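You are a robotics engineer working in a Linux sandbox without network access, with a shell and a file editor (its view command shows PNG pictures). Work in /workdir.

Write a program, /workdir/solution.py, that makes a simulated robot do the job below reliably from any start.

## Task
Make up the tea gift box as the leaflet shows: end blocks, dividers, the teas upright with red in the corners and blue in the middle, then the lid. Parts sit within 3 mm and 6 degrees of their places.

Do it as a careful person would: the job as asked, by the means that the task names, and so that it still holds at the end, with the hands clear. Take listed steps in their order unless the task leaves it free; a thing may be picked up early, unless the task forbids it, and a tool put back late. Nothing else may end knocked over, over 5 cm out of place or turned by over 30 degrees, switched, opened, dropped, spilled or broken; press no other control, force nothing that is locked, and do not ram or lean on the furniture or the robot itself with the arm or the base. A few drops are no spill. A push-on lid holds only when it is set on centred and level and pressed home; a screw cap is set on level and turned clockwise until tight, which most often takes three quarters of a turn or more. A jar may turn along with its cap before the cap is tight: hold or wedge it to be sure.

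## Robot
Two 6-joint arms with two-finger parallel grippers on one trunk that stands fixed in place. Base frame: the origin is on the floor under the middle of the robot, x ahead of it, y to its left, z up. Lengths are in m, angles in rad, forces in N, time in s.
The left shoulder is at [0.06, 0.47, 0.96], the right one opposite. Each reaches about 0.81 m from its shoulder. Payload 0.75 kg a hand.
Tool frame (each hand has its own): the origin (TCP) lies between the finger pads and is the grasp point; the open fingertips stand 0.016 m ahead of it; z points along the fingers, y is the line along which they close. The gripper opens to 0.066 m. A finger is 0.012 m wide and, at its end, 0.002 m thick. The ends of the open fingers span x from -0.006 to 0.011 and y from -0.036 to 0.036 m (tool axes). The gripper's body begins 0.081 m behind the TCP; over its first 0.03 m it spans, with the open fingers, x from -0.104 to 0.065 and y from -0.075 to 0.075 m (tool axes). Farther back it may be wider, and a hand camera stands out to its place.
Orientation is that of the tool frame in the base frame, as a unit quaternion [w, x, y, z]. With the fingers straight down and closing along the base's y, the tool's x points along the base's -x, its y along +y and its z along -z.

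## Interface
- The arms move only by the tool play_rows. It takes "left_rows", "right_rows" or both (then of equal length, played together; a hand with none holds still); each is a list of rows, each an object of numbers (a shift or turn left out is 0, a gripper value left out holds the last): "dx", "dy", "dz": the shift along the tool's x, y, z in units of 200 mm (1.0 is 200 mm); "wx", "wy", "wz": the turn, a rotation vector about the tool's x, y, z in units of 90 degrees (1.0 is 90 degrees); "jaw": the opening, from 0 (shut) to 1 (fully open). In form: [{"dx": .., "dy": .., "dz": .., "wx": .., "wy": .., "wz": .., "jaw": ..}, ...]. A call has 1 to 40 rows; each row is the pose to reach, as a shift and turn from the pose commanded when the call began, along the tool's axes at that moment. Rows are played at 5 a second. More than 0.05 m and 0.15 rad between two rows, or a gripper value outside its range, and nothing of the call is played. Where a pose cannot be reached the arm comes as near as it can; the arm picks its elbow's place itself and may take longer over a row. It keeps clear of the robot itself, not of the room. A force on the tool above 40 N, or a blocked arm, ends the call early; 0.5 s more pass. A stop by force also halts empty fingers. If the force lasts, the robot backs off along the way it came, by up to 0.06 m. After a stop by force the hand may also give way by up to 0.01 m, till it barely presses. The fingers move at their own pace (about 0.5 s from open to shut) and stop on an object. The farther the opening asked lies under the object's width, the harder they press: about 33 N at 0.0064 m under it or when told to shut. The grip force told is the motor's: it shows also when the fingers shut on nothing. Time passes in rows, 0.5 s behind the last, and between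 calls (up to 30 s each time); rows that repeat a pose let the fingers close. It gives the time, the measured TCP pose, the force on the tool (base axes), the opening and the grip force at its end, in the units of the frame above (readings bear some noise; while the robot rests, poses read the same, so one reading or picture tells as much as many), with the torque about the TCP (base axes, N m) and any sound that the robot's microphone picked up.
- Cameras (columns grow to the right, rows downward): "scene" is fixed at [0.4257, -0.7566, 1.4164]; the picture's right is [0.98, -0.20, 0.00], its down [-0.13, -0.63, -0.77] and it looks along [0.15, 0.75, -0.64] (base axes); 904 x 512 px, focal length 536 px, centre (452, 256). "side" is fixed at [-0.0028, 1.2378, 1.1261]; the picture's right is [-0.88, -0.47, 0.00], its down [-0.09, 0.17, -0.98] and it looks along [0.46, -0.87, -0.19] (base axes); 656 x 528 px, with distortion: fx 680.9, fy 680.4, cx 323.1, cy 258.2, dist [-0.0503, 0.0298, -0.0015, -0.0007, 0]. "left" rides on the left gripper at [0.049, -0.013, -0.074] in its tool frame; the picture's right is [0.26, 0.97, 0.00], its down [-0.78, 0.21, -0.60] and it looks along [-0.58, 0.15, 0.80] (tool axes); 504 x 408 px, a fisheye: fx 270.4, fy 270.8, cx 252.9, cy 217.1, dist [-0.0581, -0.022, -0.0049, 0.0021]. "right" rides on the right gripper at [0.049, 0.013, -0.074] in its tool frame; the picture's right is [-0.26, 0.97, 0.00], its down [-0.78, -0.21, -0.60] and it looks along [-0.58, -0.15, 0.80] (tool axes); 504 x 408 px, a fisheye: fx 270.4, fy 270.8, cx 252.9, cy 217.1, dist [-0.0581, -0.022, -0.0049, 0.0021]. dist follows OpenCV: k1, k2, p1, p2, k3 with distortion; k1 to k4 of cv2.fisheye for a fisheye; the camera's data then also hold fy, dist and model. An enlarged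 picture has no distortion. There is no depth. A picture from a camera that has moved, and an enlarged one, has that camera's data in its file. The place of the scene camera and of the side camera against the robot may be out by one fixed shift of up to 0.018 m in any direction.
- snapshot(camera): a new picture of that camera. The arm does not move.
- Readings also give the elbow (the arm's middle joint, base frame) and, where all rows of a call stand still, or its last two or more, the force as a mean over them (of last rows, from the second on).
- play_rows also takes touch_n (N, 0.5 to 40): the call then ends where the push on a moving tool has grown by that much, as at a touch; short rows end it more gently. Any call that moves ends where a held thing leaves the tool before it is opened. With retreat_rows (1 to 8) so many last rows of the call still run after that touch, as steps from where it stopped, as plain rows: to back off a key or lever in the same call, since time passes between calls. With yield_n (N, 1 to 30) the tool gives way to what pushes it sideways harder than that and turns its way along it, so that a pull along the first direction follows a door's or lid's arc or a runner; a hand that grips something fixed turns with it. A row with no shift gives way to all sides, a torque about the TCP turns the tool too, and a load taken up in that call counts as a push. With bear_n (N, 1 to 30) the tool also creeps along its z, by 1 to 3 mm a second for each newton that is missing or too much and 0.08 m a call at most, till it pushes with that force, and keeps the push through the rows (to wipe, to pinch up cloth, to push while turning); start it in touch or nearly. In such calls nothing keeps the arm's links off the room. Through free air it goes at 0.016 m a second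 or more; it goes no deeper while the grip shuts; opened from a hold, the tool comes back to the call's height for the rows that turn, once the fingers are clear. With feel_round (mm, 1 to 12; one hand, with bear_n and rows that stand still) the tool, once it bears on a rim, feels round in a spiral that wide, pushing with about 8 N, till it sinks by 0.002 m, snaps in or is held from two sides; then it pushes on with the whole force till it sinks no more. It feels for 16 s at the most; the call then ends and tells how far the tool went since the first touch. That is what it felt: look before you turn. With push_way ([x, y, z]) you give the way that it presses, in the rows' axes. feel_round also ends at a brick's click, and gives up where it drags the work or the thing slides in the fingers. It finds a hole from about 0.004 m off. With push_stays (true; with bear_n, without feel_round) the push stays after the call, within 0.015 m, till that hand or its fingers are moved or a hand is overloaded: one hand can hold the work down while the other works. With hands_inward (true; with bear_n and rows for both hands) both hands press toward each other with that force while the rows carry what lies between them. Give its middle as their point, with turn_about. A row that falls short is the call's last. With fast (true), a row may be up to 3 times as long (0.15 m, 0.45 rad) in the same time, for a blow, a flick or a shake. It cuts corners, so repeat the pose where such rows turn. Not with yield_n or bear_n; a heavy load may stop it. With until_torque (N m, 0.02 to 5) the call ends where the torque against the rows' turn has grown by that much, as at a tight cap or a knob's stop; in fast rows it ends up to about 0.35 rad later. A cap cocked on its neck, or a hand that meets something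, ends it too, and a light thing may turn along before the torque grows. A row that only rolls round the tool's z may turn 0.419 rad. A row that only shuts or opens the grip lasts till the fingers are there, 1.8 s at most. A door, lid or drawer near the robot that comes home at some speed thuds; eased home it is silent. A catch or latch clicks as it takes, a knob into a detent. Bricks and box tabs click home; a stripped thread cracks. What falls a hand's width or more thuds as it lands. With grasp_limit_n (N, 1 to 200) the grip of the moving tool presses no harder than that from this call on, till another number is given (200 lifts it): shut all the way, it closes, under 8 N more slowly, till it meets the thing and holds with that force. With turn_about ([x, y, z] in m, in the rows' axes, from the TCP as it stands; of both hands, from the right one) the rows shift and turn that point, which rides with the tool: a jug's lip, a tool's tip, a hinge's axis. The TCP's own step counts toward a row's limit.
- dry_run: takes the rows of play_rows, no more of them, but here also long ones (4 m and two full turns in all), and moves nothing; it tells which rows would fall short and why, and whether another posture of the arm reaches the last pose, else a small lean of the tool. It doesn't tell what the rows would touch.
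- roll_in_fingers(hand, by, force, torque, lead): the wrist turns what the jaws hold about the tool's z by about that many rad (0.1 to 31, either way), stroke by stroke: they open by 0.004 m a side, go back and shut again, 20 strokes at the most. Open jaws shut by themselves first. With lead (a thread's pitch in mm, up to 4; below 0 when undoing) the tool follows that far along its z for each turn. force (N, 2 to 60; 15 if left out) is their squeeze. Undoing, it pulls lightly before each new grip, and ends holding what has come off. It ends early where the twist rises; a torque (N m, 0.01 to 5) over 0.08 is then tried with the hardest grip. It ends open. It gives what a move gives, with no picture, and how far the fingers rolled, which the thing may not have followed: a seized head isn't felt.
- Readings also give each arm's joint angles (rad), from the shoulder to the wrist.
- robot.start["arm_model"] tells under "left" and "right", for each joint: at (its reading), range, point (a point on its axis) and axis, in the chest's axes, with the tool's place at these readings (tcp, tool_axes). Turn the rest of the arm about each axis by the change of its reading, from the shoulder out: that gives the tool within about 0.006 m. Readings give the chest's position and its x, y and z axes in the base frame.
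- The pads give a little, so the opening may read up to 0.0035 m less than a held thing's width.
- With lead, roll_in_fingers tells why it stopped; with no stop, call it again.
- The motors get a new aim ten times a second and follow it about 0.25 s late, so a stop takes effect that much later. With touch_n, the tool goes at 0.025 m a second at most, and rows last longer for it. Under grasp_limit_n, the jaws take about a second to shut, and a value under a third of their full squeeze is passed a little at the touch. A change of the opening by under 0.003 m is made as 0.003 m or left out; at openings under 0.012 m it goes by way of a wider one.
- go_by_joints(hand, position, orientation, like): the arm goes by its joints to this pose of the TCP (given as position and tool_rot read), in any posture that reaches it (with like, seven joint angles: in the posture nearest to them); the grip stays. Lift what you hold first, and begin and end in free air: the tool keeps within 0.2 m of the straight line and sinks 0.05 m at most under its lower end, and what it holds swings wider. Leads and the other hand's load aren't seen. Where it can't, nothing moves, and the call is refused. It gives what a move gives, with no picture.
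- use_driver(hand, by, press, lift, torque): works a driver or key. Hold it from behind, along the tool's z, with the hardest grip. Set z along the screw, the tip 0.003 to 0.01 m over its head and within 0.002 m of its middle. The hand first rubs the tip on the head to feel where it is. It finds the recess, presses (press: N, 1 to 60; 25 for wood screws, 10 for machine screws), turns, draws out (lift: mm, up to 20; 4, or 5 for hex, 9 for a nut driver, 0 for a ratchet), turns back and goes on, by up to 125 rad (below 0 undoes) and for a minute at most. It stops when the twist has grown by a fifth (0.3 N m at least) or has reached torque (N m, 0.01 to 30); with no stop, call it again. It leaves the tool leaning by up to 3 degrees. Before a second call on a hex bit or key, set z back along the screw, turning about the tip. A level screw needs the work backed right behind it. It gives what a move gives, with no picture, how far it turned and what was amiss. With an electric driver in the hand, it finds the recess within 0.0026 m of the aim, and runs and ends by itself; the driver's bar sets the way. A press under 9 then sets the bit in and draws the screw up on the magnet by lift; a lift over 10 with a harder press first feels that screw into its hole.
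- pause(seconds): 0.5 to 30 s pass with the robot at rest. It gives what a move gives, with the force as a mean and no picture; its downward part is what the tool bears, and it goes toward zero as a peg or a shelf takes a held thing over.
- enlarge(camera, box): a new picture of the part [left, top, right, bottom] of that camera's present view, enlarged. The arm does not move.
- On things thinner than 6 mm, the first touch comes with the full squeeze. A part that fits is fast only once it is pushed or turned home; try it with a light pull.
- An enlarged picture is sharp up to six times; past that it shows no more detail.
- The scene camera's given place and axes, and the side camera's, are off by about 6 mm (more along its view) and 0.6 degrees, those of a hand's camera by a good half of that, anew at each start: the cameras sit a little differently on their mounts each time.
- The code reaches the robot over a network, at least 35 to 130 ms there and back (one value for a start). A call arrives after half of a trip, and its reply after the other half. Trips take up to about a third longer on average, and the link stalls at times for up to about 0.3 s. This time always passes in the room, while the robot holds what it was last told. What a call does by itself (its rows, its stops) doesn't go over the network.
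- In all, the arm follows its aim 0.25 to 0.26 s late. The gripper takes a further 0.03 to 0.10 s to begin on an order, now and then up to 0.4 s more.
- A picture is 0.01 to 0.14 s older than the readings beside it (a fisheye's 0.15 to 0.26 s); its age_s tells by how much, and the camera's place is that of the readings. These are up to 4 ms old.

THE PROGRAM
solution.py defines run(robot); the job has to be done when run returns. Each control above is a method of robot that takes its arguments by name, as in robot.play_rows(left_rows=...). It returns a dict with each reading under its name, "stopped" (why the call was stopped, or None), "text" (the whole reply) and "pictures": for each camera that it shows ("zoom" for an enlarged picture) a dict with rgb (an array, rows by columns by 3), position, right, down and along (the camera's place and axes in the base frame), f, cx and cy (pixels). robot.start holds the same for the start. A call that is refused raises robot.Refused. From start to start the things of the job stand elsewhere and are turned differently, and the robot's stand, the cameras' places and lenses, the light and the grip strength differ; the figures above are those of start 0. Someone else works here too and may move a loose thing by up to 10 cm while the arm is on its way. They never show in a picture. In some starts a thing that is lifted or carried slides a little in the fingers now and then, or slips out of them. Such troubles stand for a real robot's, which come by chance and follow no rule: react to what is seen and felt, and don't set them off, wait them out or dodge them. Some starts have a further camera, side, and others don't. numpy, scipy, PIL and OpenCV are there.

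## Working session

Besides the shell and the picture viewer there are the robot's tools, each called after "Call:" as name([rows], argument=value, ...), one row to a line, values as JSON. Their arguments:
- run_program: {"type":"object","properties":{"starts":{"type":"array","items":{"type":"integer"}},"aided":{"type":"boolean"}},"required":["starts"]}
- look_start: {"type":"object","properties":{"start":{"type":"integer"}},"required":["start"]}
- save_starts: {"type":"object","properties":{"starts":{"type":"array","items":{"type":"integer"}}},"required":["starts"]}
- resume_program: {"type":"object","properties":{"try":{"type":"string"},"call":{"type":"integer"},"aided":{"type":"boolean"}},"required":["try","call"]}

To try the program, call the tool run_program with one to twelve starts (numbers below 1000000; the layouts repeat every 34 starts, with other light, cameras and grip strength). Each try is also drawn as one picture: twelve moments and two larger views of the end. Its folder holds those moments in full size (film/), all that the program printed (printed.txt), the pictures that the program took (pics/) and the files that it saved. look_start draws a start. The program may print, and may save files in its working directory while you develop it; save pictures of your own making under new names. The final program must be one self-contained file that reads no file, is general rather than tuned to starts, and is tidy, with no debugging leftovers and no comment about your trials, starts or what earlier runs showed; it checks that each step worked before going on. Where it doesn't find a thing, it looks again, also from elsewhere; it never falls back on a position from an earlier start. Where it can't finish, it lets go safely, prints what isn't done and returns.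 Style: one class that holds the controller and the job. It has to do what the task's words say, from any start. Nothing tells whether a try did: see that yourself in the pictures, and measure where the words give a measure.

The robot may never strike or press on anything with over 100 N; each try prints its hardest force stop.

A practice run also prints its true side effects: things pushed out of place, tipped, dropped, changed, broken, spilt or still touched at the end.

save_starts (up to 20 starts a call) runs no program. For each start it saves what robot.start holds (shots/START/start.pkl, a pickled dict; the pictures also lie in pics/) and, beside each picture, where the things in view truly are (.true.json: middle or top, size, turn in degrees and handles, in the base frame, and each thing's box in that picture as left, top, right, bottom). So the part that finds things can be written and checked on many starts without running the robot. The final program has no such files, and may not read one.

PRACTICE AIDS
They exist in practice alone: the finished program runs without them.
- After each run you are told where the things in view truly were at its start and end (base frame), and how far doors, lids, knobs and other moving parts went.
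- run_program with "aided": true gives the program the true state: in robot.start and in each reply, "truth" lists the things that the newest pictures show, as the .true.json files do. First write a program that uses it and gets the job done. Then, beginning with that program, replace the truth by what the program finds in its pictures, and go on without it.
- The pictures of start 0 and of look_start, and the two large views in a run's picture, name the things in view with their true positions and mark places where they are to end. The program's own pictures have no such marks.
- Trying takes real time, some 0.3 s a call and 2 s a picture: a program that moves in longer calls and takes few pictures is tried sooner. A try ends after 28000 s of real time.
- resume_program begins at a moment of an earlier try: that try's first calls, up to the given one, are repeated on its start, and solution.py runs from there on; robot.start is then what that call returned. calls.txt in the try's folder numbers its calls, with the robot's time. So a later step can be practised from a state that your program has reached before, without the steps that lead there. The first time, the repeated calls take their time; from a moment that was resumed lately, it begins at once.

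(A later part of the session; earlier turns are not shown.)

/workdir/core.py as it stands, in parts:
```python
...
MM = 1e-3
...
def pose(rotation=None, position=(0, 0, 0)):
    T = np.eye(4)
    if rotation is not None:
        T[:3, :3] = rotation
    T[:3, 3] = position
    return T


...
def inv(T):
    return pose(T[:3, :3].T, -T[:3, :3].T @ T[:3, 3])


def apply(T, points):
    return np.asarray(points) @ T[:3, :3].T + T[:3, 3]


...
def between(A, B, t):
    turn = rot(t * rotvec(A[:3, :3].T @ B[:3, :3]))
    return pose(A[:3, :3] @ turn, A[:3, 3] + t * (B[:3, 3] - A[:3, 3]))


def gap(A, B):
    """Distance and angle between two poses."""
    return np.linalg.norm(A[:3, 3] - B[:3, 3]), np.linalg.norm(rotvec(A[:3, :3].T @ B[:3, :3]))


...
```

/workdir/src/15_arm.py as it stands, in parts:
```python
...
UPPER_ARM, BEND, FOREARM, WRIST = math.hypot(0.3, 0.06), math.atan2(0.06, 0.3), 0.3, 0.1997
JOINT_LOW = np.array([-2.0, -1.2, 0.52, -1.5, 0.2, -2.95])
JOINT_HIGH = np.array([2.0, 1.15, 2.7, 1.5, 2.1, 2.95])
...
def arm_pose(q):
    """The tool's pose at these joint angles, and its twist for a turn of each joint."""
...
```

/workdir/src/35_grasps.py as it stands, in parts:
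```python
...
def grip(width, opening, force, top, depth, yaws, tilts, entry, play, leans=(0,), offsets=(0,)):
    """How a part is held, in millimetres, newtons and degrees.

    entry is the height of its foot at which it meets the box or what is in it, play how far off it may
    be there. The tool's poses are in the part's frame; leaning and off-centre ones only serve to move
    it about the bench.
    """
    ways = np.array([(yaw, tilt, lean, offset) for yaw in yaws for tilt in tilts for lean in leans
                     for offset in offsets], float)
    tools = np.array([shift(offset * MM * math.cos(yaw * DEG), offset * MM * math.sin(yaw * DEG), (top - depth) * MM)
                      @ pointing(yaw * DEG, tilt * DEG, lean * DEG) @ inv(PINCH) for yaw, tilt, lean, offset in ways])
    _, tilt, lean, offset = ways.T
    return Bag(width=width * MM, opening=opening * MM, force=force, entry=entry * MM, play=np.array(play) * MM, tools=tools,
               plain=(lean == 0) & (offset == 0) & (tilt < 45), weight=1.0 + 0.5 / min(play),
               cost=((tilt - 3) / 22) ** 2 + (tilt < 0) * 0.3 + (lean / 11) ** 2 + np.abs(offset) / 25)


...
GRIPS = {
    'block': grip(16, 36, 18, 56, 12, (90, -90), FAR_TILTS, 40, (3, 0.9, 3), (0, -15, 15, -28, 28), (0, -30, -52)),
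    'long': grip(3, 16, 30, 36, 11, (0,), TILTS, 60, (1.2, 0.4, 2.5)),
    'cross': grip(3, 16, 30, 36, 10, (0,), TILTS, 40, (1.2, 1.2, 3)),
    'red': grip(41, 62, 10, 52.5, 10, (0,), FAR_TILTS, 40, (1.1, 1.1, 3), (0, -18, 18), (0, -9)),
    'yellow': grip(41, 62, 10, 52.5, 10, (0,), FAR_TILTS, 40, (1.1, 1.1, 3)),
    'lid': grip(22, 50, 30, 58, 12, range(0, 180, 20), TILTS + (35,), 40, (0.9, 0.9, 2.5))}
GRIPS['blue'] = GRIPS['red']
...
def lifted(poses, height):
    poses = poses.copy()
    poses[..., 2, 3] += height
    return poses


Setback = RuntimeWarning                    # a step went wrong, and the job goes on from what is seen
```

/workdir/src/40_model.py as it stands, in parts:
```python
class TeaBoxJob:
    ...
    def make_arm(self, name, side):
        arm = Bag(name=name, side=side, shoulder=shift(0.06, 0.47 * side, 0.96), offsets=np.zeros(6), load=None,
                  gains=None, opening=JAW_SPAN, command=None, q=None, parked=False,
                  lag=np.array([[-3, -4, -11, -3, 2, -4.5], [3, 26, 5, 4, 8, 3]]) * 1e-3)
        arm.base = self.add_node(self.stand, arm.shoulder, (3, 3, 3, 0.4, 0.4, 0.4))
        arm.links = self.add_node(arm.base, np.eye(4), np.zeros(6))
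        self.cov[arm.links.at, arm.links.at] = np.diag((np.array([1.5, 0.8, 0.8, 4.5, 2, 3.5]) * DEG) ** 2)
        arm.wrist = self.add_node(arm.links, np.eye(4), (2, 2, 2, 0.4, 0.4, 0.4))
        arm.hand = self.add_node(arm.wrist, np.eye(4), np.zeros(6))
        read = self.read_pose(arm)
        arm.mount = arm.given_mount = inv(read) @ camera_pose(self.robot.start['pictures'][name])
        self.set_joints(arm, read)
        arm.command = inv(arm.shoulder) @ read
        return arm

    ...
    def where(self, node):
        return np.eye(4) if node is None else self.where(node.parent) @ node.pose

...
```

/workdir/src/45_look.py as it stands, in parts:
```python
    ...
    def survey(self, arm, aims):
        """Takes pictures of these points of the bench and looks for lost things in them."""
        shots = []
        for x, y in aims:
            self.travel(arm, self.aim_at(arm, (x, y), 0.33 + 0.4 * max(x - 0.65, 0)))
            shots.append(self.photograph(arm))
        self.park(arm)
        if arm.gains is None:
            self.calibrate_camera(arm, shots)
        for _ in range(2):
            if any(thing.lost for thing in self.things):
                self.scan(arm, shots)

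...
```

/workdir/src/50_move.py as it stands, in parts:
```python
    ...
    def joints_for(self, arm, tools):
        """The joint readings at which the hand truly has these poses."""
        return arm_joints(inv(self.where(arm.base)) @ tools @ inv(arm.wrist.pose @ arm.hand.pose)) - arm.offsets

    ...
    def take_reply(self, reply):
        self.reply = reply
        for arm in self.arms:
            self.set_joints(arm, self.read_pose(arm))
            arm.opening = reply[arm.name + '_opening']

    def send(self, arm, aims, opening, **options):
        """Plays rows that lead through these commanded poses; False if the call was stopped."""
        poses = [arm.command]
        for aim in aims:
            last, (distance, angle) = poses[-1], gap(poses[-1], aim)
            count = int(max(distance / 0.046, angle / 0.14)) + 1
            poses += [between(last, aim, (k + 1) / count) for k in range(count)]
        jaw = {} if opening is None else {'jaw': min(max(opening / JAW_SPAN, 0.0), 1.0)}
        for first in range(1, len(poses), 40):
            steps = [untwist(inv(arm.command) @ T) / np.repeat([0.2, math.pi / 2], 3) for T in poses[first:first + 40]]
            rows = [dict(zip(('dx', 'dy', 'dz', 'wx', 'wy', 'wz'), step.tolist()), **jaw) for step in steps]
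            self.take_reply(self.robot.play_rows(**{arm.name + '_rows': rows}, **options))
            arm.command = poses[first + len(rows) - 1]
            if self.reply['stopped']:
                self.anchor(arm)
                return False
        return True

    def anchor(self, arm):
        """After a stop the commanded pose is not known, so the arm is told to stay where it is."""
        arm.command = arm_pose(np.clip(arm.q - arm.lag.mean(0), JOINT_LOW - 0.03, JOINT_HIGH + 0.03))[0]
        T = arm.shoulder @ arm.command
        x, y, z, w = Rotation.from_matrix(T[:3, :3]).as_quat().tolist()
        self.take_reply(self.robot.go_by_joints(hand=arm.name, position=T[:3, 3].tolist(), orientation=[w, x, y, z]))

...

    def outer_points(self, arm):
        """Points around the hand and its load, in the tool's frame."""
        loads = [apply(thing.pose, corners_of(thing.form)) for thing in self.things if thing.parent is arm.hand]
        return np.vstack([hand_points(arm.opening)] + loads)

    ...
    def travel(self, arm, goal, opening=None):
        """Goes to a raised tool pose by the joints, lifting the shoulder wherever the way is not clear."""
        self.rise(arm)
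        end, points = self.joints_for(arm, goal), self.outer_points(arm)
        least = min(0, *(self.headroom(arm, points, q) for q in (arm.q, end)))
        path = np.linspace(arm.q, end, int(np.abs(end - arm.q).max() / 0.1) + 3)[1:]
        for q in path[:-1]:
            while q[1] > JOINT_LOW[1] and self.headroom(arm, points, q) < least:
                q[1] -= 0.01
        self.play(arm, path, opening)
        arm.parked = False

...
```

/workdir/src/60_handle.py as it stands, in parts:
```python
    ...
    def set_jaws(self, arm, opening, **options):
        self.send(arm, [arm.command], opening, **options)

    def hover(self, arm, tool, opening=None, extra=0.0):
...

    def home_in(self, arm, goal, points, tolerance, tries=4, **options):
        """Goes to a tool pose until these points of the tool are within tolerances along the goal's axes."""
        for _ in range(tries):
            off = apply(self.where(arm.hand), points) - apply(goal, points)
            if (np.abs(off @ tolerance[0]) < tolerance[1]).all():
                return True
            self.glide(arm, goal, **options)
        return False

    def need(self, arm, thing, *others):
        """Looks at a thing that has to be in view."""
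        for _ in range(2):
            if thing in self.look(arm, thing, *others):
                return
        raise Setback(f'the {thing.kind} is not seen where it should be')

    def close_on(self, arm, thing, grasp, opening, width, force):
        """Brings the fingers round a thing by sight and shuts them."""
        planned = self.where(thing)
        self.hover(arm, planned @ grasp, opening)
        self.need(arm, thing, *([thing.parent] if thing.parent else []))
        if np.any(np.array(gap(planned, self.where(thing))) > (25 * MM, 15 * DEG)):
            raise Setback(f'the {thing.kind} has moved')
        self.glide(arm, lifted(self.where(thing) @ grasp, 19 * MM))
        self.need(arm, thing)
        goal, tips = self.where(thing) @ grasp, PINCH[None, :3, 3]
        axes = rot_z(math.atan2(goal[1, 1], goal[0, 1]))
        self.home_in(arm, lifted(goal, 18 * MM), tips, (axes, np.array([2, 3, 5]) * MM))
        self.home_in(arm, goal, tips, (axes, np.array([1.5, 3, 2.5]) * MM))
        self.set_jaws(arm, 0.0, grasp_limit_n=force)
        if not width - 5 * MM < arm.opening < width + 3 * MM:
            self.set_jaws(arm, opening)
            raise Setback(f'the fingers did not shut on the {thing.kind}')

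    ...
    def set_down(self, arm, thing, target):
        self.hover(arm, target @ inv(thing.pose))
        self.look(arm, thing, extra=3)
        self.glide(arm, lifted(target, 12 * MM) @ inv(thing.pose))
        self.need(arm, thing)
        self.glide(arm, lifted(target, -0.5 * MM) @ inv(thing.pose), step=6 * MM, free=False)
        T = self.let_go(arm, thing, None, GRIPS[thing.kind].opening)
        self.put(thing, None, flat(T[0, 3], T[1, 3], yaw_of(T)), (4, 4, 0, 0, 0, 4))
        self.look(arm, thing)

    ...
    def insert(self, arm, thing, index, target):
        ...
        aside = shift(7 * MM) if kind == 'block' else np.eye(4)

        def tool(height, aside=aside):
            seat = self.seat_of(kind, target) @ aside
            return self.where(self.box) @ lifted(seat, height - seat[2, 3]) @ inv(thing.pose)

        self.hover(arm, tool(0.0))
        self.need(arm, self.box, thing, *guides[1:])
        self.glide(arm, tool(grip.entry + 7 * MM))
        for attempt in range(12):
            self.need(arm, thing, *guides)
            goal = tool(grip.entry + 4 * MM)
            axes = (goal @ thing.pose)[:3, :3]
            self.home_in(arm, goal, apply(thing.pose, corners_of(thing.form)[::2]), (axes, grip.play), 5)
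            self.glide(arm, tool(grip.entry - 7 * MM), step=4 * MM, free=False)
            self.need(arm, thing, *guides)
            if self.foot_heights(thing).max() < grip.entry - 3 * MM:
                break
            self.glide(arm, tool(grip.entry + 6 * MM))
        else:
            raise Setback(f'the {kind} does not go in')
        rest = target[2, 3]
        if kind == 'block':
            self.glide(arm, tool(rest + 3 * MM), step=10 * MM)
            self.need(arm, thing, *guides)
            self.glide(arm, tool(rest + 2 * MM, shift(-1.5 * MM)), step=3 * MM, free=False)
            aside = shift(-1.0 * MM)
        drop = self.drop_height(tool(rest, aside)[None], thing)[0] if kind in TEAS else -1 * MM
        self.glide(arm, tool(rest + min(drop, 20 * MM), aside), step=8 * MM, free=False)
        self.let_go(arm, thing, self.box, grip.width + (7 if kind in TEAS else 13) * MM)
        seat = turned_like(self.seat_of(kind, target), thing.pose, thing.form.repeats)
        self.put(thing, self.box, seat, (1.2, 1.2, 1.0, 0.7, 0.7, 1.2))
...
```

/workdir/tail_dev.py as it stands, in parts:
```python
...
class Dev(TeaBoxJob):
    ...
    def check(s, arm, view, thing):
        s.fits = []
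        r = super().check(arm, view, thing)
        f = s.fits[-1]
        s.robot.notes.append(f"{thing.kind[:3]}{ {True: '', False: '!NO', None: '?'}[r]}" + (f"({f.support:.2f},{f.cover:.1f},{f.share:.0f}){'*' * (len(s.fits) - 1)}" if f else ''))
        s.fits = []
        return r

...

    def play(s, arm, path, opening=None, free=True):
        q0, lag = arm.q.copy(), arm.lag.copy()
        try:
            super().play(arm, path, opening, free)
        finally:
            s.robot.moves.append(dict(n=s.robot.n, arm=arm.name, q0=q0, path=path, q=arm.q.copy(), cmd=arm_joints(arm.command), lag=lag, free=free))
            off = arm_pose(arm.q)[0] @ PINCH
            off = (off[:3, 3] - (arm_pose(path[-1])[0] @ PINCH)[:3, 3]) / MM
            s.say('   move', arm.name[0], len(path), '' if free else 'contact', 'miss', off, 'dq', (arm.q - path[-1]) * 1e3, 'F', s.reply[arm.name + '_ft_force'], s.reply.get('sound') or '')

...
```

```bash
cd /workdir; python - <<'EOF'
s=open('src/50_move.py').read()
a=s.index('    def anchor('); b=s.index('    def outer_points(')
s=s[:a]+'''    def send_joints(self, arm, aim):
        """Commands joint angles outright, which lands more exactly than rows; False if it was stopped."""
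        arm.command = arm_pose(aim)[0]
        T = arm.shoulder @ arm.command
        x, y, z, w = Rotation.from_matrix(T[:3, :3]).as_quat().tolist()
        self.take_reply(self.robot.go_by_joints(hand=arm.name, position=T[:3, 3].tolist(), orientation=[w, x, y, z]))
        return not self.reply['stopped']

    def anchor(self, arm):
        """Where the commanded pose is not known, as after a stop, the arm is told to stay where it is."""
        self.send_joints(arm, np.maximum(arm.q - arm.lag.mean(0), JOINT_LOW - JOINT_SLACK))

    def play(self, arm, path, opening=None, learn=0.0):
        """Moves through joint readings. Each joint is aimed past by what it lags on its way up or down."""
        if ((path < JOINT_LOW - JOINT_SLACK) | (path > JOINT_HIGH + JOINT_SLACK)).any():
            raise Setback(f'a pose is beyond the {arm.name} arm')
        stuck, aims = arm.q, []
        for q in path:
            moves = np.abs(q - stuck) > 2.5e-3
            arm.rising, stuck = np.where(moves, q > stuck, arm.rising), np.where(moves, q, stuck)
            aims.append(q - np.where(arm.rising, *arm.lag))
        if len(aims) == 1 and opening is None:
            arrived = self.send_joints(arm, aims[0])
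        else:
            arrived = self.send(arm, [arm_pose(q)[0] for q in aims], opening)
        if not arrived:
            self.anchor(arm)
            raise Setback(f'the {arm.name} arm was stopped')
        arm.lag += learn * np.clip(arm.q - path[-1], -0.012, 0.012) * np.where([arm.rising, ~arm.rising], 1, 0.3)

    def glide(self, arm, goal, step=25 * MM, learn=0.0):
        """Goes straight to a tool pose."""
        start = self.where(arm.hand)
        distance, angle = gap(start, goal)
        count = int(max(distance / step, angle / 0.12)) + 1
        poses = np.array([between(start, goal, (k + 1) / count) for k in range(count)])
        self.play(arm, self.joints_for(arm, poses), learn=learn)

    def home_in(self, arm, goal, points, axes, tolerance, tries=5):
        """Comes down to a tool pose, again and again, until these points of the tool are within tolerance.

        Joints that always come the same way lag the same, so each try makes up for the last one's miss.
        """
        end = self.joints_for(arm, goal)
        run = self.joints_for(arm, lifted(goal, 8 * MM)) - end
        run = np.copysign(np.maximum(np.abs(run), 7e-3), run)
        for count in range(tries):
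            off = (apply(self.where(arm.hand), points) - apply(goal, points)) @ axes
            if (np.abs(off) < tolerance * (1 + 0.12 * count)).all():
                return
            if count or off[:, 2].min() < 6 * MM:
                self.play(arm, (end + run)[None])
            self.play(arm, end[None], learn=0.75)

'''+s[b:]
s=s.replace('''            if self.reply['stopped']:
                self.anchor(arm)
                return False''','''            if self.reply['stopped']:
                return False''')
s=s.replace("        self.play(arm, path, opening)\n","        self.play(arm, np.vstack([path, end]), opening, learn=0.3)\n")
open('src/50_move.py','w').write(s)
s=open('src/15_arm.py').read()
s=s.replace("JOINT_LOW = np.array([-2.0, -1.2, 0.52,","JOINT_LOW = np.array([-2.0, -1.2, 0.55,").replace("PINCH = ","JOINT_SLACK = np.array([0.1, 0.1, 0.2, 0.2, 0.1, 0.12])     # what plans leave for corrections\nPINCH = ")
open('src/15_arm.py','w').write(s)
s=open('src/40_model.py').read()
s=s.replace("lag=np.array([[-3, -4, -11, -3, 2, -4.5], [3, 26, 5, 4, 8, 3]]) * 1e-3)","lag=np.array([[-3, 5, 2, -4.5, -4, -2.5], [3, 28, 15, 4.5, 3, 2.5]]) * 1e-3, rising=np.zeros(6, bool))")
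s=s.replace("        arm.command = inv(arm.shoulder) @ read\n","")
open('src/40_model.py','w').write(s)
s=open('src/45_look.py').read()
s=s.replace('''        shots = []
        for x, y in aims:''','''        shots = []
        self.anchor(arm)
        for x, y in aims:''')
open('src/45_look.py','w').write(s)
s=open('src/60_handle.py').read()
a=s.index('    def home_in('); b=s.index('    def need(')
s=s[:a]+s[b:]
s=s.replace('''        self.send(arm, [arm.command], opening, **options)
''','''        if not self.send(arm, [arm.command], opening, **options):
            self.anchor(arm)
''')
s=s.replace("self.glide(arm, lifted(self.where(thing) @ grasp, 19 * MM))","self.glide(arm, lifted(self.where(thing) @ grasp, 21 * MM), learn=0.7)")
s=s.replace('''        self.home_in(arm, lifted(goal, 18 * MM), tips, (axes, np.array([2, 3, 5]) * MM))
        self.home_in(arm, goal, tips, (axes, np.array([1.5, 3, 2.5]) * MM))''','''        self.home_in(arm, lifted(goal, 20 * MM), tips, axes, np.array([3, 4, 6]) * MM)
        self.home_in(arm, goal, tips, axes, np.array([1.3, 2.5, 2.0]) * MM)''')
s=s.replace(", free=False","")
s=s.replace("self.glide(arm, lifted(target, 12 * MM) @ inv(thing.pose))","self.glide(arm, lifted(target, 12 * MM) @ inv(thing.pose), learn=0.7)")
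s=s.replace("self.glide(arm, tool(grip.entry + 7 * MM))","self.glide(arm, tool(grip.entry + 12 * MM), learn=0.7)")
s=s.replace("goal = tool(grip.entry + 4 * MM)","goal = tool(grip.entry + 3.5 * MM)").replace("(axes, grip.play), 5)","axes, grip.play, 6)")
s=s.replace("self.glide(arm, tool(grip.entry - 7 * MM), step=4 * MM)","self.glide(arm, tool(grip.entry - 5.5 * MM))")
s=s.replace("< grip.entry - 3 * MM:","< grip.entry - 2.5 * MM:").replace("self.glide(arm, tool(grip.entry + 6 * MM))","self.glide(arm, tool(grip.entry + 12 * MM))")
s=s.replace("self.glide(arm, tool(rest + 3 * MM), step=10 * MM)","self.glide(arm, tool(rest + 4 * MM), step=10 * MM, learn=0.5)")
open('src/60_handle.py','w').write(s)
s=open('src/35_grasps.py').read()
s=s.replace("grip(16, 36, 18,","grip(16, 36, 26,").replace("(3, 0.9, 3)","(3, 0.6, 2)").replace("(1.2, 0.4, 2.5)","(0.9, 0.3, 1.8)").replace("(1.2, 1.2, 3)","(0.9, 0.9, 2)").replace("(1.1, 1.1, 3)","(0.8, 0.8, 2)").replace("(0.9, 0.9, 2.5)","(0.7, 0.7, 2)")
s=s.replace("0.5 / min(play)","0.35 / min(play)")
open('src/35_grasps.py','w').write(s)
s=open('tail_dev.py').read()
s=s.replace("def play(s, arm, path, opening=None, free=True):","def play(s, arm, path, opening=None, learn=0.0):\n        free = learn").replace("super().play(arm, path, opening, free)","super().play(arm, path, opening, learn)").replace("'' if free else 'contact', 'miss', off, 'dq', (arm.q - path[-1]) * 1e3, 'F'","f'L{learn}', 'miss', off, 'F'")
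s=s.replace("        s.robot.notes.append(","        if f or r is not None:\n          s.robot.notes.append(")
open('tail_dev.py','w').write(s)
EOF
echo '{"upto":15,"troubles":2}' > cfg.json; python build.py tail.py tail_dev.py; python -c "import solution"
```

```text
(no output)
```

Call:
run_program(starts=[4,7,20,30])

```text
start 4: the program ran to its end; ended at 269 s after 247 calls; force stops 0; side effects: tea long is still touched; picture: runs/017_start4/film.png
truly, at the start (base frame, m): tea gift box middle [0.401, 0.038, 0.76], turned 159.0 degrees; grooved end block middle [0.581, -0.11, 0.768], turned 85.0 degrees; grooved end block middle [0.572, -0.171, 0.768], turned -97.0 degrees; long divider middle [0.295, 0.313, 0.768], turned -91.0 degrees; cross divider middle [0.327, 0.312, 0.768], turned -91.0 degrees; long divider middle [0.359, 0.311, 0.768], turned -91.0 degrees; cross divider middle [0.391, 0.31, 0.768], turned -91.0 degrees; little tea carton middle [0.458, -0.268, 0.766], turned -108.0 degrees; tea tube middle [0.458, -0.162, 0.766], turned 173.0 degrees; little tea carton middle [0.554, -0.29, 0.766], turned 110.0 degrees; tea tube middle [0.398, -0.373, 0.766], turned -111.0 degrees; little tea carton middle [0.505, -0.372, 0.766], turned 97.0 degrees; tea tube middle [0.575, -0.383, 0.766], turned -93.0 degrees; little tea carton middle [0.372, -0.126, 0.766], turned 38.0 degrees; tea tube middle [0.647, -0.336, 0.766], turned -80.0 degrees; little tea carton middle [0.336, -0.458, 0.766], turned -162.0 degrees
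truly, at the end (base frame, m): tea gift box middle [0.405, 0.041, 0.76], turned 158.0 degrees; grooved end block middle [0.337, 0.069, 0.772], turned 158.0 degrees; grooved end block middle [0.477, 0.013, 0.772], turned -22.0 degrees; long divider middle [0.295, 0.312, 0.768], turned -91.0 degrees; cross divider middle [0.327, 0.312, 0.768], turned -91.0 degrees; long divider middle [0.414, 0.065, 0.821], turned -22.0 degrees; cross divider middle [0.391, 0.311, 0.768], turned -91.0 degrees; little tea carton middle [0.458, -0.268, 0.766], turned -108.0 degrees; tea tube middle [0.458, -0.162, 0.766], turned 173.0 degrees; little tea carton middle [0.554, -0.29, 0.766], turned 110.0 degrees; tea tube middle [0.398, -0.373, 0.766], turned -111.0 degrees; little tea carton middle [0.505, -0.372, 0.766], turned 97.0 degrees; tea tube middle [0.575, -0.383, 0.766], turned -93.0 degrees; little tea carton middle [0.372, -0.126, 0.766], turned 38.0 degrees; tea tube middle [0.647, -0.336, 0.766], turned -80.0 degrees; little tea carton middle [0.336, -0.458, 0.766], turned -162.0 degrees

start 7: the program ran to its end; ended at 393 s after 343 calls; force stops 0; side effects: tea long is still touched; picture: runs/017_start7/film.png
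truly, at the start (base frame, m): tea gift box middle [0.429, -0.055, 0.76], turned -98.0 degrees; grooved end block middle [0.574, -0.189, 0.768], turned -83.0 degrees; grooved end block middle [0.463, -0.274, 0.768], turned -103.0 degrees; long divider middle [0.306, 0.206, 0.768], turned -98.0 degrees; cross divider middle [0.337, 0.202, 0.768], turned -98.0 degrees; long divider middle [0.369, 0.197, 0.768], turned -98.0 degrees; cross divider middle [0.401, 0.193, 0.768], turned -98.0 degrees; little tea carton middle [0.323, -0.397, 0.766], turned 7.0 degrees; tea tube middle [0.47, -0.344, 0.766], turned -61.0 degrees; little tea carton middle [0.627, -0.385, 0.766], turned -24.0 degrees; tea tube middle [0.511, -0.495, 0.766], turned 42.0 degrees; little tea carton middle [0.633, -0.482, 0.766], turned 149.0 degrees; tea tube middle [0.609, -0.102, 0.766], turned 57.0 degrees; little tea carton middle [0.411, -0.465, 0.766], turned 8.0 degrees; tea tube middle [0.303, -0.485, 0.766], turned 121.0 degrees; little tea carton middle [0.319, -0.253, 0.766], turned -93.0 degrees
truly, at the end (base frame, m): tea gift box middle [0.42, 0.002, 0.76], turned 157.0 degrees; grooved end block middle [0.491, -0.028, 0.772], turned -24.0 degrees; grooved end block middle [0.351, 0.032, 0.772], turned 157.0 degrees; long divider middle [0.416, -0.018, 0.821], turned -23.0 degrees; cross divider middle [0.337, 0.202, 0.768], turned -97.0 degrees; long divider middle [0.431, 0.024, 0.762], turned -23.0 degrees; cross divider middle [0.4, 0.194, 0.768], turned -97.0 degrees; little tea carton middle [0.323, -0.397, 0.766], turned 7.0 degrees; tea tube middle [0.47, -0.344, 0.766], turned -61.0 degrees; little tea carton middle [0.627, -0.385, 0.766], turned -24.0 degrees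; tea tube middle [0.511, -0.495, 0.766], turned 42.0 degrees; little tea carton middle [0.633, -0.482, 0.766], turned 149.0 degrees; tea tube middle [0.609, -0.102, 0.766], turned 57.0 degrees; little tea carton middle [0.411, -0.465, 0.766], turned 8.0 degrees; tea tube middle [0.303, -0.485, 0.766], turned 121.0 degrees; little tea carton middle [0.319, -0.253, 0.766], turned -93.0 degrees

start 20: the program ran to its end; ended at 161 s after 131 calls; force stops 0; side effects: tea end is still touched; picture: runs/017_start20/film.png
truly, at the start (base frame, m): tea gift box middle [0.378, -0.144, 0.76], turned -87.0 degrees; grooved end block middle [0.515, -0.288, 0.768], turned 78.0 degrees; grooved end block middle [0.556, -0.667, 0.768], turned -44.0 degrees; long divider middle [0.301, 0.058, 0.768], turned -83.0 degrees; cross divider middle [0.332, 0.062, 0.768], turned -83.0 degrees; long divider middle [0.364, 0.066, 0.768], turned -83.0 degrees; cross divider middle [0.396, 0.07, 0.768], turned -83.0 degrees; little tea carton middle [0.532, -0.382, 0.766], turned -114.0 degrees; tea tube middle [0.349, -0.528, 0.766], turned 85.0 degrees; little tea carton middle [0.54, -0.202, 0.766], turned -19.0 degrees; tea tube middle [0.439, -0.605, 0.766], turned -16.0 degrees; little tea carton middle [0.602, -0.543, 0.766], turned -122.0 degrees; tea tube middle [0.61, -0.2, 0.766], turned -89.0 degrees; little tea carton middle [0.409, -0.417, 0.766], turned -57.0 degrees; tea tube middle [0.482, -0.529, 0.766], turned 2.0 degrees; little tea carton middle [0.325, -0.401, 0.766], turned 126.0 degrees
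truly, at the end (base frame, m): tea gift box middle [0.394, -0.145, 0.76], turned -79.0 degrees; grooved end block middle [0.38, -0.069, 0.772], turned 101.0 degrees; grooved end block middle [0.43, -0.209, 0.81], turned -79.0 degrees; long divider middle [0.301, 0.058, 0.768], turned -83.0 degrees; cross divider middle [0.332, 0.062, 0.768], turned -83.0 degrees; long divider middle [0.364, 0.066, 0.768], turned -83.0 degrees; cross divider middle [0.396, 0.07, 0.768], turned -83.0 degrees; little tea carton middle [0.532, -0.382, 0.766], turned -114.0 degrees; tea tube middle [0.349, -0.528, 0.766], turned 85.0 degrees; little tea carton middle [0.54, -0.202, 0.766], turned -19.0 degrees; tea tube middle [0.439, -0.605, 0.766], turned -16.0 degrees; little tea carton middle [0.602, -0.543, 0.766], turned -122.0 degrees; tea tube middle [0.61, -0.2, 0.766], turned -89.0 degrees; little tea carton middle [0.409, -0.417, 0.766], turned -57.0 degrees; tea tube middle [0.482, -0.529, 0.766], turned 2.0 degrees; little tea carton middle [0.325, -0.401, 0.766], turned 126.0 degrees

start 30: the program ran to its end; ended at 435 s after 406 calls; force stops 0; side effects: tea long is still touched; picture: runs/017_start30/film.png
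truly, at the start (base frame, m): tea gift box middle [0.407, 0.007, 0.76], turned 78.0 degrees; grooved end block middle [0.586, 0.059, 0.768], turned 89.0 degrees; grooved end block middle [0.413, -0.159, 0.768], turned 101.0 degrees; long divider middle [0.31, 0.288, 0.768], turned -95.0 degrees; cross divider middle [0.342, 0.285, 0.768], turned -95.0 degrees; long divider middle [0.373, 0.282, 0.768], turned -95.0 degrees; cross divider middle [0.405, 0.279, 0.768], turned -95.0 degrees; little tea carton middle [0.453, -0.226, 0.766], turned -58.0 degrees; tea tube middle [0.361, -0.281, 0.766], turned -90.0 degrees; little tea carton middle [0.482, -0.384, 0.766], turned -155.0 degrees; tea tube middle [0.478, -0.498, 0.766], turned -115.0 degrees; little tea carton middle [0.641, -0.121, 0.766], turned 105.0 degrees; tea tube middle [0.544, -0.057, 0.766], turned -23.0 degrees; little tea carton middle [0.533, -0.287, 0.766], turned 33.0 degrees; tea tube middle [0.524, -0.177, 0.766], turned 83.0 degrees; little tea carton middle [0.342, -0.397, 0.766], turned 144.0 degrees
truly, at the end (base frame, m): tea gift box middle [0.405, 0.022, 0.76], turned 127.0 degrees; grooved end block middle [0.365, 0.076, 0.77], turned 127.0 degrees; grooved end block middle [0.45, -0.038, 0.772], turned -55.0 degrees; long divider middle [0.425, 0.035, 0.827], turned -53.0 degrees; cross divider middle [0.346, 0.284, 0.768], turned -95.0 degrees; long divider middle [0.379, 0.026, 0.774], turned -69.0 degrees; cross divider middle [0.41, 0.278, 0.768], turned -95.0 degrees; little tea carton middle [0.453, -0.226, 0.766], turned -58.0 degrees; tea tube middle [0.361, -0.281, 0.766], turned -90.0 degrees; little tea carton middle [0.482, -0.384, 0.766], turned -155.0 degrees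; tea tube middle [0.478, -0.498, 0.766], turned -115.0 degrees; little tea carton middle [0.641, -0.121, 0.766], turned 105.0 degrees; tea tube middle [0.544, -0.057, 0.766], turned -23.0 degrees; little tea carton middle [0.533, -0.287, 0.766], turned 33.0 degrees; tea tube middle [0.524, -0.177, 0.766], turned 83.0 degrees; little tea carton middle [0.342, -0.397, 0.766], turned 144.0 degrees
```

```bash
cd /workdir; ls; wc -l src/*; cat cfg.json; ls runs | tail -12
```

```text
build.py
cfg.json
core.py
dev.py
mont.py
old
pics
plot.py
runs
shots
solution.py
src
start0
t_a.py
t_b.py
t_cam.py
t_cam2.py
t_dq.py
t_e.py
t_fing.py
t_fing2.py
t_fing3.py
t_fit.py
t_fr.py
t_info.py
t_k.py
t_lay.py
t_lay2.py
t_lidleaf.py
t_mont.py
t_ov.py
t_plan.py
t_scan.py
tail.py
tail_dev.py
tail_exp.py
tail_survey.py
v
   96 src/10_geom.py
   45 src/15_arm.py
  137 src/20_shapes.py
  286 src/30_vision.py
  121 src/35_grasps.py
  142 src/40_model.py
  209 src/45_look.py
  126 src/50_move.py
  151 src/55_plan.py
  147 src/60_handle.py
   43 src/70_job.py
 1503 total
{"upto":15,"troubles":2}
012_start1
012_start2
012_start3
013_start4
013_start7
014_start7
015_start7
016_start4
017_start20
017_start30
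017_start4
017_start7
```

```bash
cd /workdir; cat src/00* src/10* src/15* src/20* 2>/dev/null
```

```text
import math
from types import SimpleNamespace as Bag

import cv2
import numpy as np
from scipy.linalg import block_diag
from scipy.spatial import ConvexHull
from scipy.spatial.transform import Rotation

MM = 1e-3
DEG = math.pi / 180


# ---------------------------------------------------------------- poses (4 x 4 matrices)

def pose(rotation=None, position=(0, 0, 0)):
    T = np.eye(4)
    if rotation is not None:
        T[:3, :3] = rotation
    T[:3, 3] = position
    return T


def shift(x=0.0, y=0.0, z=0.0):
    return pose(None, (x, y, z))


def inv(T):
    return pose(T[:3, :3].T, -T[:3, :3].T @ T[:3, 3])


def apply(T, points):
    return np.asarray(points) @ T[:3, :3].T + T[:3, 3]


def rot(vector):
    return cv2.Rodrigues(np.asarray(vector, float))[0]


def rot_y(angle):
    c, s = math.cos(angle), math.sin(angle)
    return np.array([[c, 0, s], [0, 1, 0], [-s, 0, c]])


def rot_z(angle):
    c, s = math.cos(angle), math.sin(angle)
    return np.array([[c, -s, 0], [s, c, 0], [0, 0, 1]])


def rotvec(rotation):
    return Rotation.from_matrix(rotation).as_rotvec()


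def twist(v):
    """The pose that shifts by v[:3] and turns by the rotation vector v[3:]."""
    return pose(rot(v[3:]), v[:3])


def untwist(T):
    return np.r_[T[:3, 3], rotvec(T[:3, :3])]


def adjoint(T):
    """Takes a small twist in T's own frame to the frame in which T is given."""
    A = np.zeros((6, 6))
    A[:3, :3] = A[3:, 3:] = T[:3, :3]
    A[:3, 3:] = np.cross(T[:3, 3], T[:3, :3].T).T
    return A


def flat(x, y, yaw, z=0.0):
    return pose(rot_z(yaw), (x, y, z))


def yaw_of(T):
    return math.atan2(T[1, 0] - T[0, 1], T[0, 0] + T[1, 1])


def wrap(angle, period=2 * math.pi):
    return (angle + period / 2) % period - period / 2


def lean_of(T):
    return math.acos(min(1.0, T[2, 2]))


def between(A, B, t):
    turn = rot(t * rotvec(A[:3, :3].T @ B[:3, :3]))
    return pose(A[:3, :3] @ turn, A[:3, 3] + t * (B[:3, 3] - A[:3, 3]))


def gap(A, B):
    """Distance and angle between two poses."""
    return np.linalg.norm(A[:3, 3] - B[:3, 3]), np.linalg.norm(rotvec(A[:3, :3].T @ B[:3, :3]))


# ---------------------------------------------------------------- an arm, seen from its shoulder
# Joints: waist, shoulder, elbow, forearm roll, wrist pitch, wrist roll.

UPPER_ARM, BEND, FOREARM, WRIST = math.hypot(0.3, 0.06), math.atan2(0.06, 0.3), 0.3, 0.1997
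JOINT_LOW = np.array([-2.0, -1.2, 0.55, -1.5, 0.2, -2.95])
JOINT_HIGH = np.array([2.0, 1.15, 2.7, 1.5, 2.1, 2.95])
JOINT_SLACK = np.array([0.1, 0.1, 0.2, 0.2, 0.1, 0.12])     # what plans leave for corrections
PINCH = shift(4 * MM, 0, 16 * MM)           # the middle between the fingertips, in the tool's frame
JAW_SPAN = 66 * MM


def arm_pose(q):
    """The tool's pose at these joint angles, and its twist for a turn of each joint."""
    waist = rot_z(q[0])
    fore = waist @ rot_y(q[1] + q[2])
    rolled = fore @ rot_z(q[3])
    R = rolled @ rot_y(q[4]) @ rot_z(q[5])
    elbow = waist @ rot_y(q[1] + BEND)[:, 2] * UPPER_ARM
    wrist = elbow + fore[:, 2] * FOREARM
    tool = wrist + R[:, 2] * WRIST
    axes = np.array([waist[:, 2], waist[:, 1], waist[:, 1], fore[:, 2], rolled[:, 1], R[:, 2]])
    levers = tool - np.array([np.zeros(3), np.zeros(3), elbow, wrist, wrist, wrist])
    return pose(R, tool), np.hstack([np.cross(axes, levers) @ R, axes @ R]).T


def arm_joints(T):
    """The joint angles for one tool pose or an array of them; beyond reach the arm is straight."""
    x, y, z = np.moveaxis(T[..., :3, 3] - T[..., :3, 2] * WRIST, -1, 0)
    waist, out = np.arctan2(y, x), np.hypot(x, y)
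    cosine = np.clip((out ** 2 + z ** 2 - UPPER_ARM ** 2 - FOREARM ** 2) / (2 * UPPER_ARM * FOREARM), -1, 1)
    elbow = np.arccos(cosine)
    upper = np.arctan2(out, z) - np.arctan2(FOREARM * np.sin(elbow), UPPER_ARM + FOREARM * cosine)
    ca, sa, cf, sf = (f(a)[..., None] for a in (waist, upper + elbow) for f in (np.cos, np.sin))
    radial = ca * T[..., 0, :3] + sa * T[..., 1, :3]
    across = ca * T[..., 1, :3] - sa * T[..., 0, :3]
    under, ahead = cf * radial - sf * T[..., 2, :3], sf * radial + cf * T[..., 2, :3]
    return np.stack([waist, upper - BEND, elbow + BEND, np.arctan2(across[..., 2], under[..., 2]),
                     np.arccos(np.clip(ahead[..., 2], -1, 1)), np.arctan2(ahead[..., 1], -ahead[..., 0])], -1)


def pointing(yaw, tilt=0.0, lean=0.0):
    """A tool that points down, tilted toward yaw about the line of its jaws and leaning along it."""
    return pose(rot_z(yaw) @ rot((lean, 0, 0)) @ rot_y(math.pi - tilt))


# ---------------------------------------------------------------- shapes of the parts
# A shape is a set of convex solids, for occlusion, and of the edges that a camera sees.
# Its origin is in the middle of its foot. Measures are in millimetres until shape() is done.

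NONE, GREEN, RED, YELLOW, BLUE, DARK, WHITE, WOOD, HAND = range(9)


def extrude(outline, axis, low, high):
    """Corners and edges of a flat outline drawn out along an axis."""
    a, b = (np.insert(np.array(outline, float), axis, level, axis=1) for level in (low, high))
    edges = np.concatenate([np.stack([a, np.roll(a, 1, 0)], 1), np.stack([b, np.roll(b, 1, 0)], 1),
                            np.stack([a, b], 1)])
    return np.vstack([a, b]), edges


def rectangle(x, y):
    return [(-x, -y), (x, -y), (x, y), (-x, y)]


def circle(radius, count=24):
    angles = np.arange(count) * 2 * math.pi / count
    return radius * np.c_[np.cos(angles), np.sin(angles)]


def cuboid(xs, ys, zs):
    return np.array([(x, y, z) for x in xs for y in ys for z in zs], float)


def shape(solids, edges=(), drums=(), top=None, repeats=2):
    """solids: (corners, colour); edges: arrays of end points; drums: (radius, low, high).

    top is the height at which it is known by its outline; it looks the same `repeats` times a turn.
    """
    planes = []
    for corners, _ in solids:
        faces = ConvexHull(corners * MM).equations
        planes.append(faces[np.unique(np.round(faces, 6) + 0.0, axis=0, return_index=True)[1]])
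    corners = np.vstack([c for c, _ in solids]) * MM
    low, high = corners.min(0), corners.max(0)
    return Bag(planes=np.vstack(planes), starts=np.cumsum([0] + [len(p) for p in planes[:-1]]),
               colours=np.array([c for _, c in solids]), low=low, high=high, repeats=repeats,
               middle=(low + high) / 2, radius=np.linalg.norm(high - low) / 2,
               edges=np.concatenate(edges) * MM if len(edges) else np.zeros((0, 2, 3)),
               drums=np.array(drums).reshape(-1, 3) * MM, top=high[2] if top is None else top * MM,
               solids=solids)


def box_shape(x=88.5, y=72.5, height=40.0, wall=2.5, floor=4.0):
    solids = []
    for s in (-1, 1):
        solids += [(cuboid((-x, x), (s * y, s * (y - wall)), (0, height)), GREEN),
                   (cuboid((s * x, s * (x - wall)), (-y, y), (0, height)), GREEN)]
    solids.append((cuboid((-x + wall, x - wall), (-y + wall, y - wall), (0, floor)), WHITE))
    return shape(solids, [extrude(rectangle(x, y), 2, 0, height)[1],
                          extrude(rectangle(x - wall, y - wall), 2, floor, height)[1]])


def block_shape(x=8.0, y=68.5, height=56.0, at=23.5, groove=1.9, depth=5.7):
    """The grooves are in the face at +x."""
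    outline = [(-x, y), (-x, -y), (x, -y)]
    for c in (-at, at):
        outline += [(x, c - groove), (x - depth, c - groove), (x - depth, c + groove), (x, c + groove)]
    solids = [(cuboid((-x, x - depth), (-y, y), (0, height)), DARK)]
    solids += [(cuboid((x - depth, x), ys, (0, height)), DARK)
               for ys in ((-y, -at - groove), (groove - at, at - groove), (at + groove, y))]
    return shape(solids, [extrude(outline + [(x, y)], 2, 0, height)[1]], repeats=1)


def divider_shape(x, slots_up, colour, y=1.5, height=36.0, at=23.5, slot=1.8, bevel=2.0):
    """It runs along x; two slots reach half way in from the top or from the bottom."""
    def place(points):
        return [(a, b if slots_up else height - b) for a, b in points]

    half, solids = height / 2, []
    outline = [(x - bevel, height), (x, height - bevel), (x, bevel), (x - bevel, 0),
               (bevel - x, 0), (-x, bevel), (-x, height - bevel), (bevel - x, height)]
    solids.append(place([(x, half), (x, bevel), (x - bevel, 0), (bevel - x, 0), (-x, bevel), (-x, half)]))
    for c in (-at, at):
        outline += [(c - slot - bevel, height), (c - slot, height - bevel), (c - slot, half),
                    (c + slot, half), (c + slot, height - bevel), (c + slot + bevel, height)]
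    for a, b in ((-x, -at - slot), (slot - at, at - slot), (at + slot, x)):
        solids.append(place([(a, half), (a, height - bevel), (a + bevel, height),
                             (b - bevel, height), (b, height - bevel), (b, half)]))
    return shape([(extrude(s, 1, -y, y)[0], colour) for s in solids], [extrude(place(outline), 1, -y, y)[1]])


def carton_shape(colour, half=20.5, height=52.5):
    corners, edges = extrude(rectangle(half, half), 2, 0, height)
    return shape([(corners, colour)], [edges], repeats=4)


def tube_shape(radius=20.5, height=52.5):
    return shape([(extrude(circle(radius), 2, 0, height)[0], YELLOW)], drums=[(radius, 0, height)], repeats=16)


def lid_shape(x=92.5, y=76.2, height=36.0, knob=11.0, top=58.0):
    corners, edges = extrude(rectangle(x, y), 2, 0, height)
    return shape([(corners, GREEN), (extrude(circle(knob, 16), 2, height, top)[0], WOOD)],
                 [edges], [(knob, height, top)], top=height)


def rack_shape(dividers=(), x=85.0, y=62.5, height=18.0):
    """dividers: (shape, offset from the rack's origin) of those that are to count as part of it."""
    corners, edges = extrude(rectangle(x, y), 2, 0, height)
    solids = [(corners, WOOD)] + [(c + at / MM, colour) for form, at in dividers for c, colour in form.solids]
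    return shape(solids, [edges] + [(form.edges + at) / MM for form, at in dividers], repeats=1)


def leaflet_shape(y=213.0, height=266.0, back=154.0):
    """Its origin is in the middle of its front foot."""
    corners, _ = extrude([(0, 0), (back, height), (back + 3, height), (back + 3, 0)], 1, -y, y)
    front = corners[[0, 1, 5, 4]]
    return shape([(corners, WHITE)], [np.stack([front, np.roll(front, 1, 0)], 1)], top=0.0, repeats=1)


def fingers_shape(opening, colour=HAND):
    """Both fingers, in the frame of the pinch. They are wedges that meet at their tips."""
    solids, edges = [], []
    for side in (-1, 1):
        def level(h, xs, outer):
            return [(x, side * (opening / MM / 2 + y), -h) for x in xs for y in (0.098 * h, outer)]

        tip, knee, waist = (level(h, (-5.1 - 0.357 * h, 5.1 + 0.194 * h), 1.25 + 0.452 * h) for h in (0, 46, 54))
        root = waist + level(66, (-28, 26), 31) + level(76, (-28, 27), 31) + level(97, (-20, 20), 31)
        solids += [(np.array(tip + waist), colour), (np.array(root), colour)]
        edges += list(zip(tip, knee)) + [(tip[0], tip[2]), (tip[2], tip[3])]
    return shape(solids, [np.array(edges)])


SHAPES = {'box': box_shape(), 'lid': lid_shape(), 'rack': rack_shape(), 'leaflet': leaflet_shape(),
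          'block': block_shape(), 'long': divider_shape(74.0, True, WHITE),
          'cross': divider_shape(68.5, False, WOOD), 'red': carton_shape(RED), 'blue': carton_shape(BLUE),
          'yellow': tube_shape()}
RACK_PLACES = [(kind, np.array([0, (k - 1.5) * 32, 10]) * MM) for k, kind in enumerate(['long', 'cross'] * 2)]
FULL_RACK = rack_shape([(SHAPES[kind], at) for kind, at in RACK_PLACES])
```

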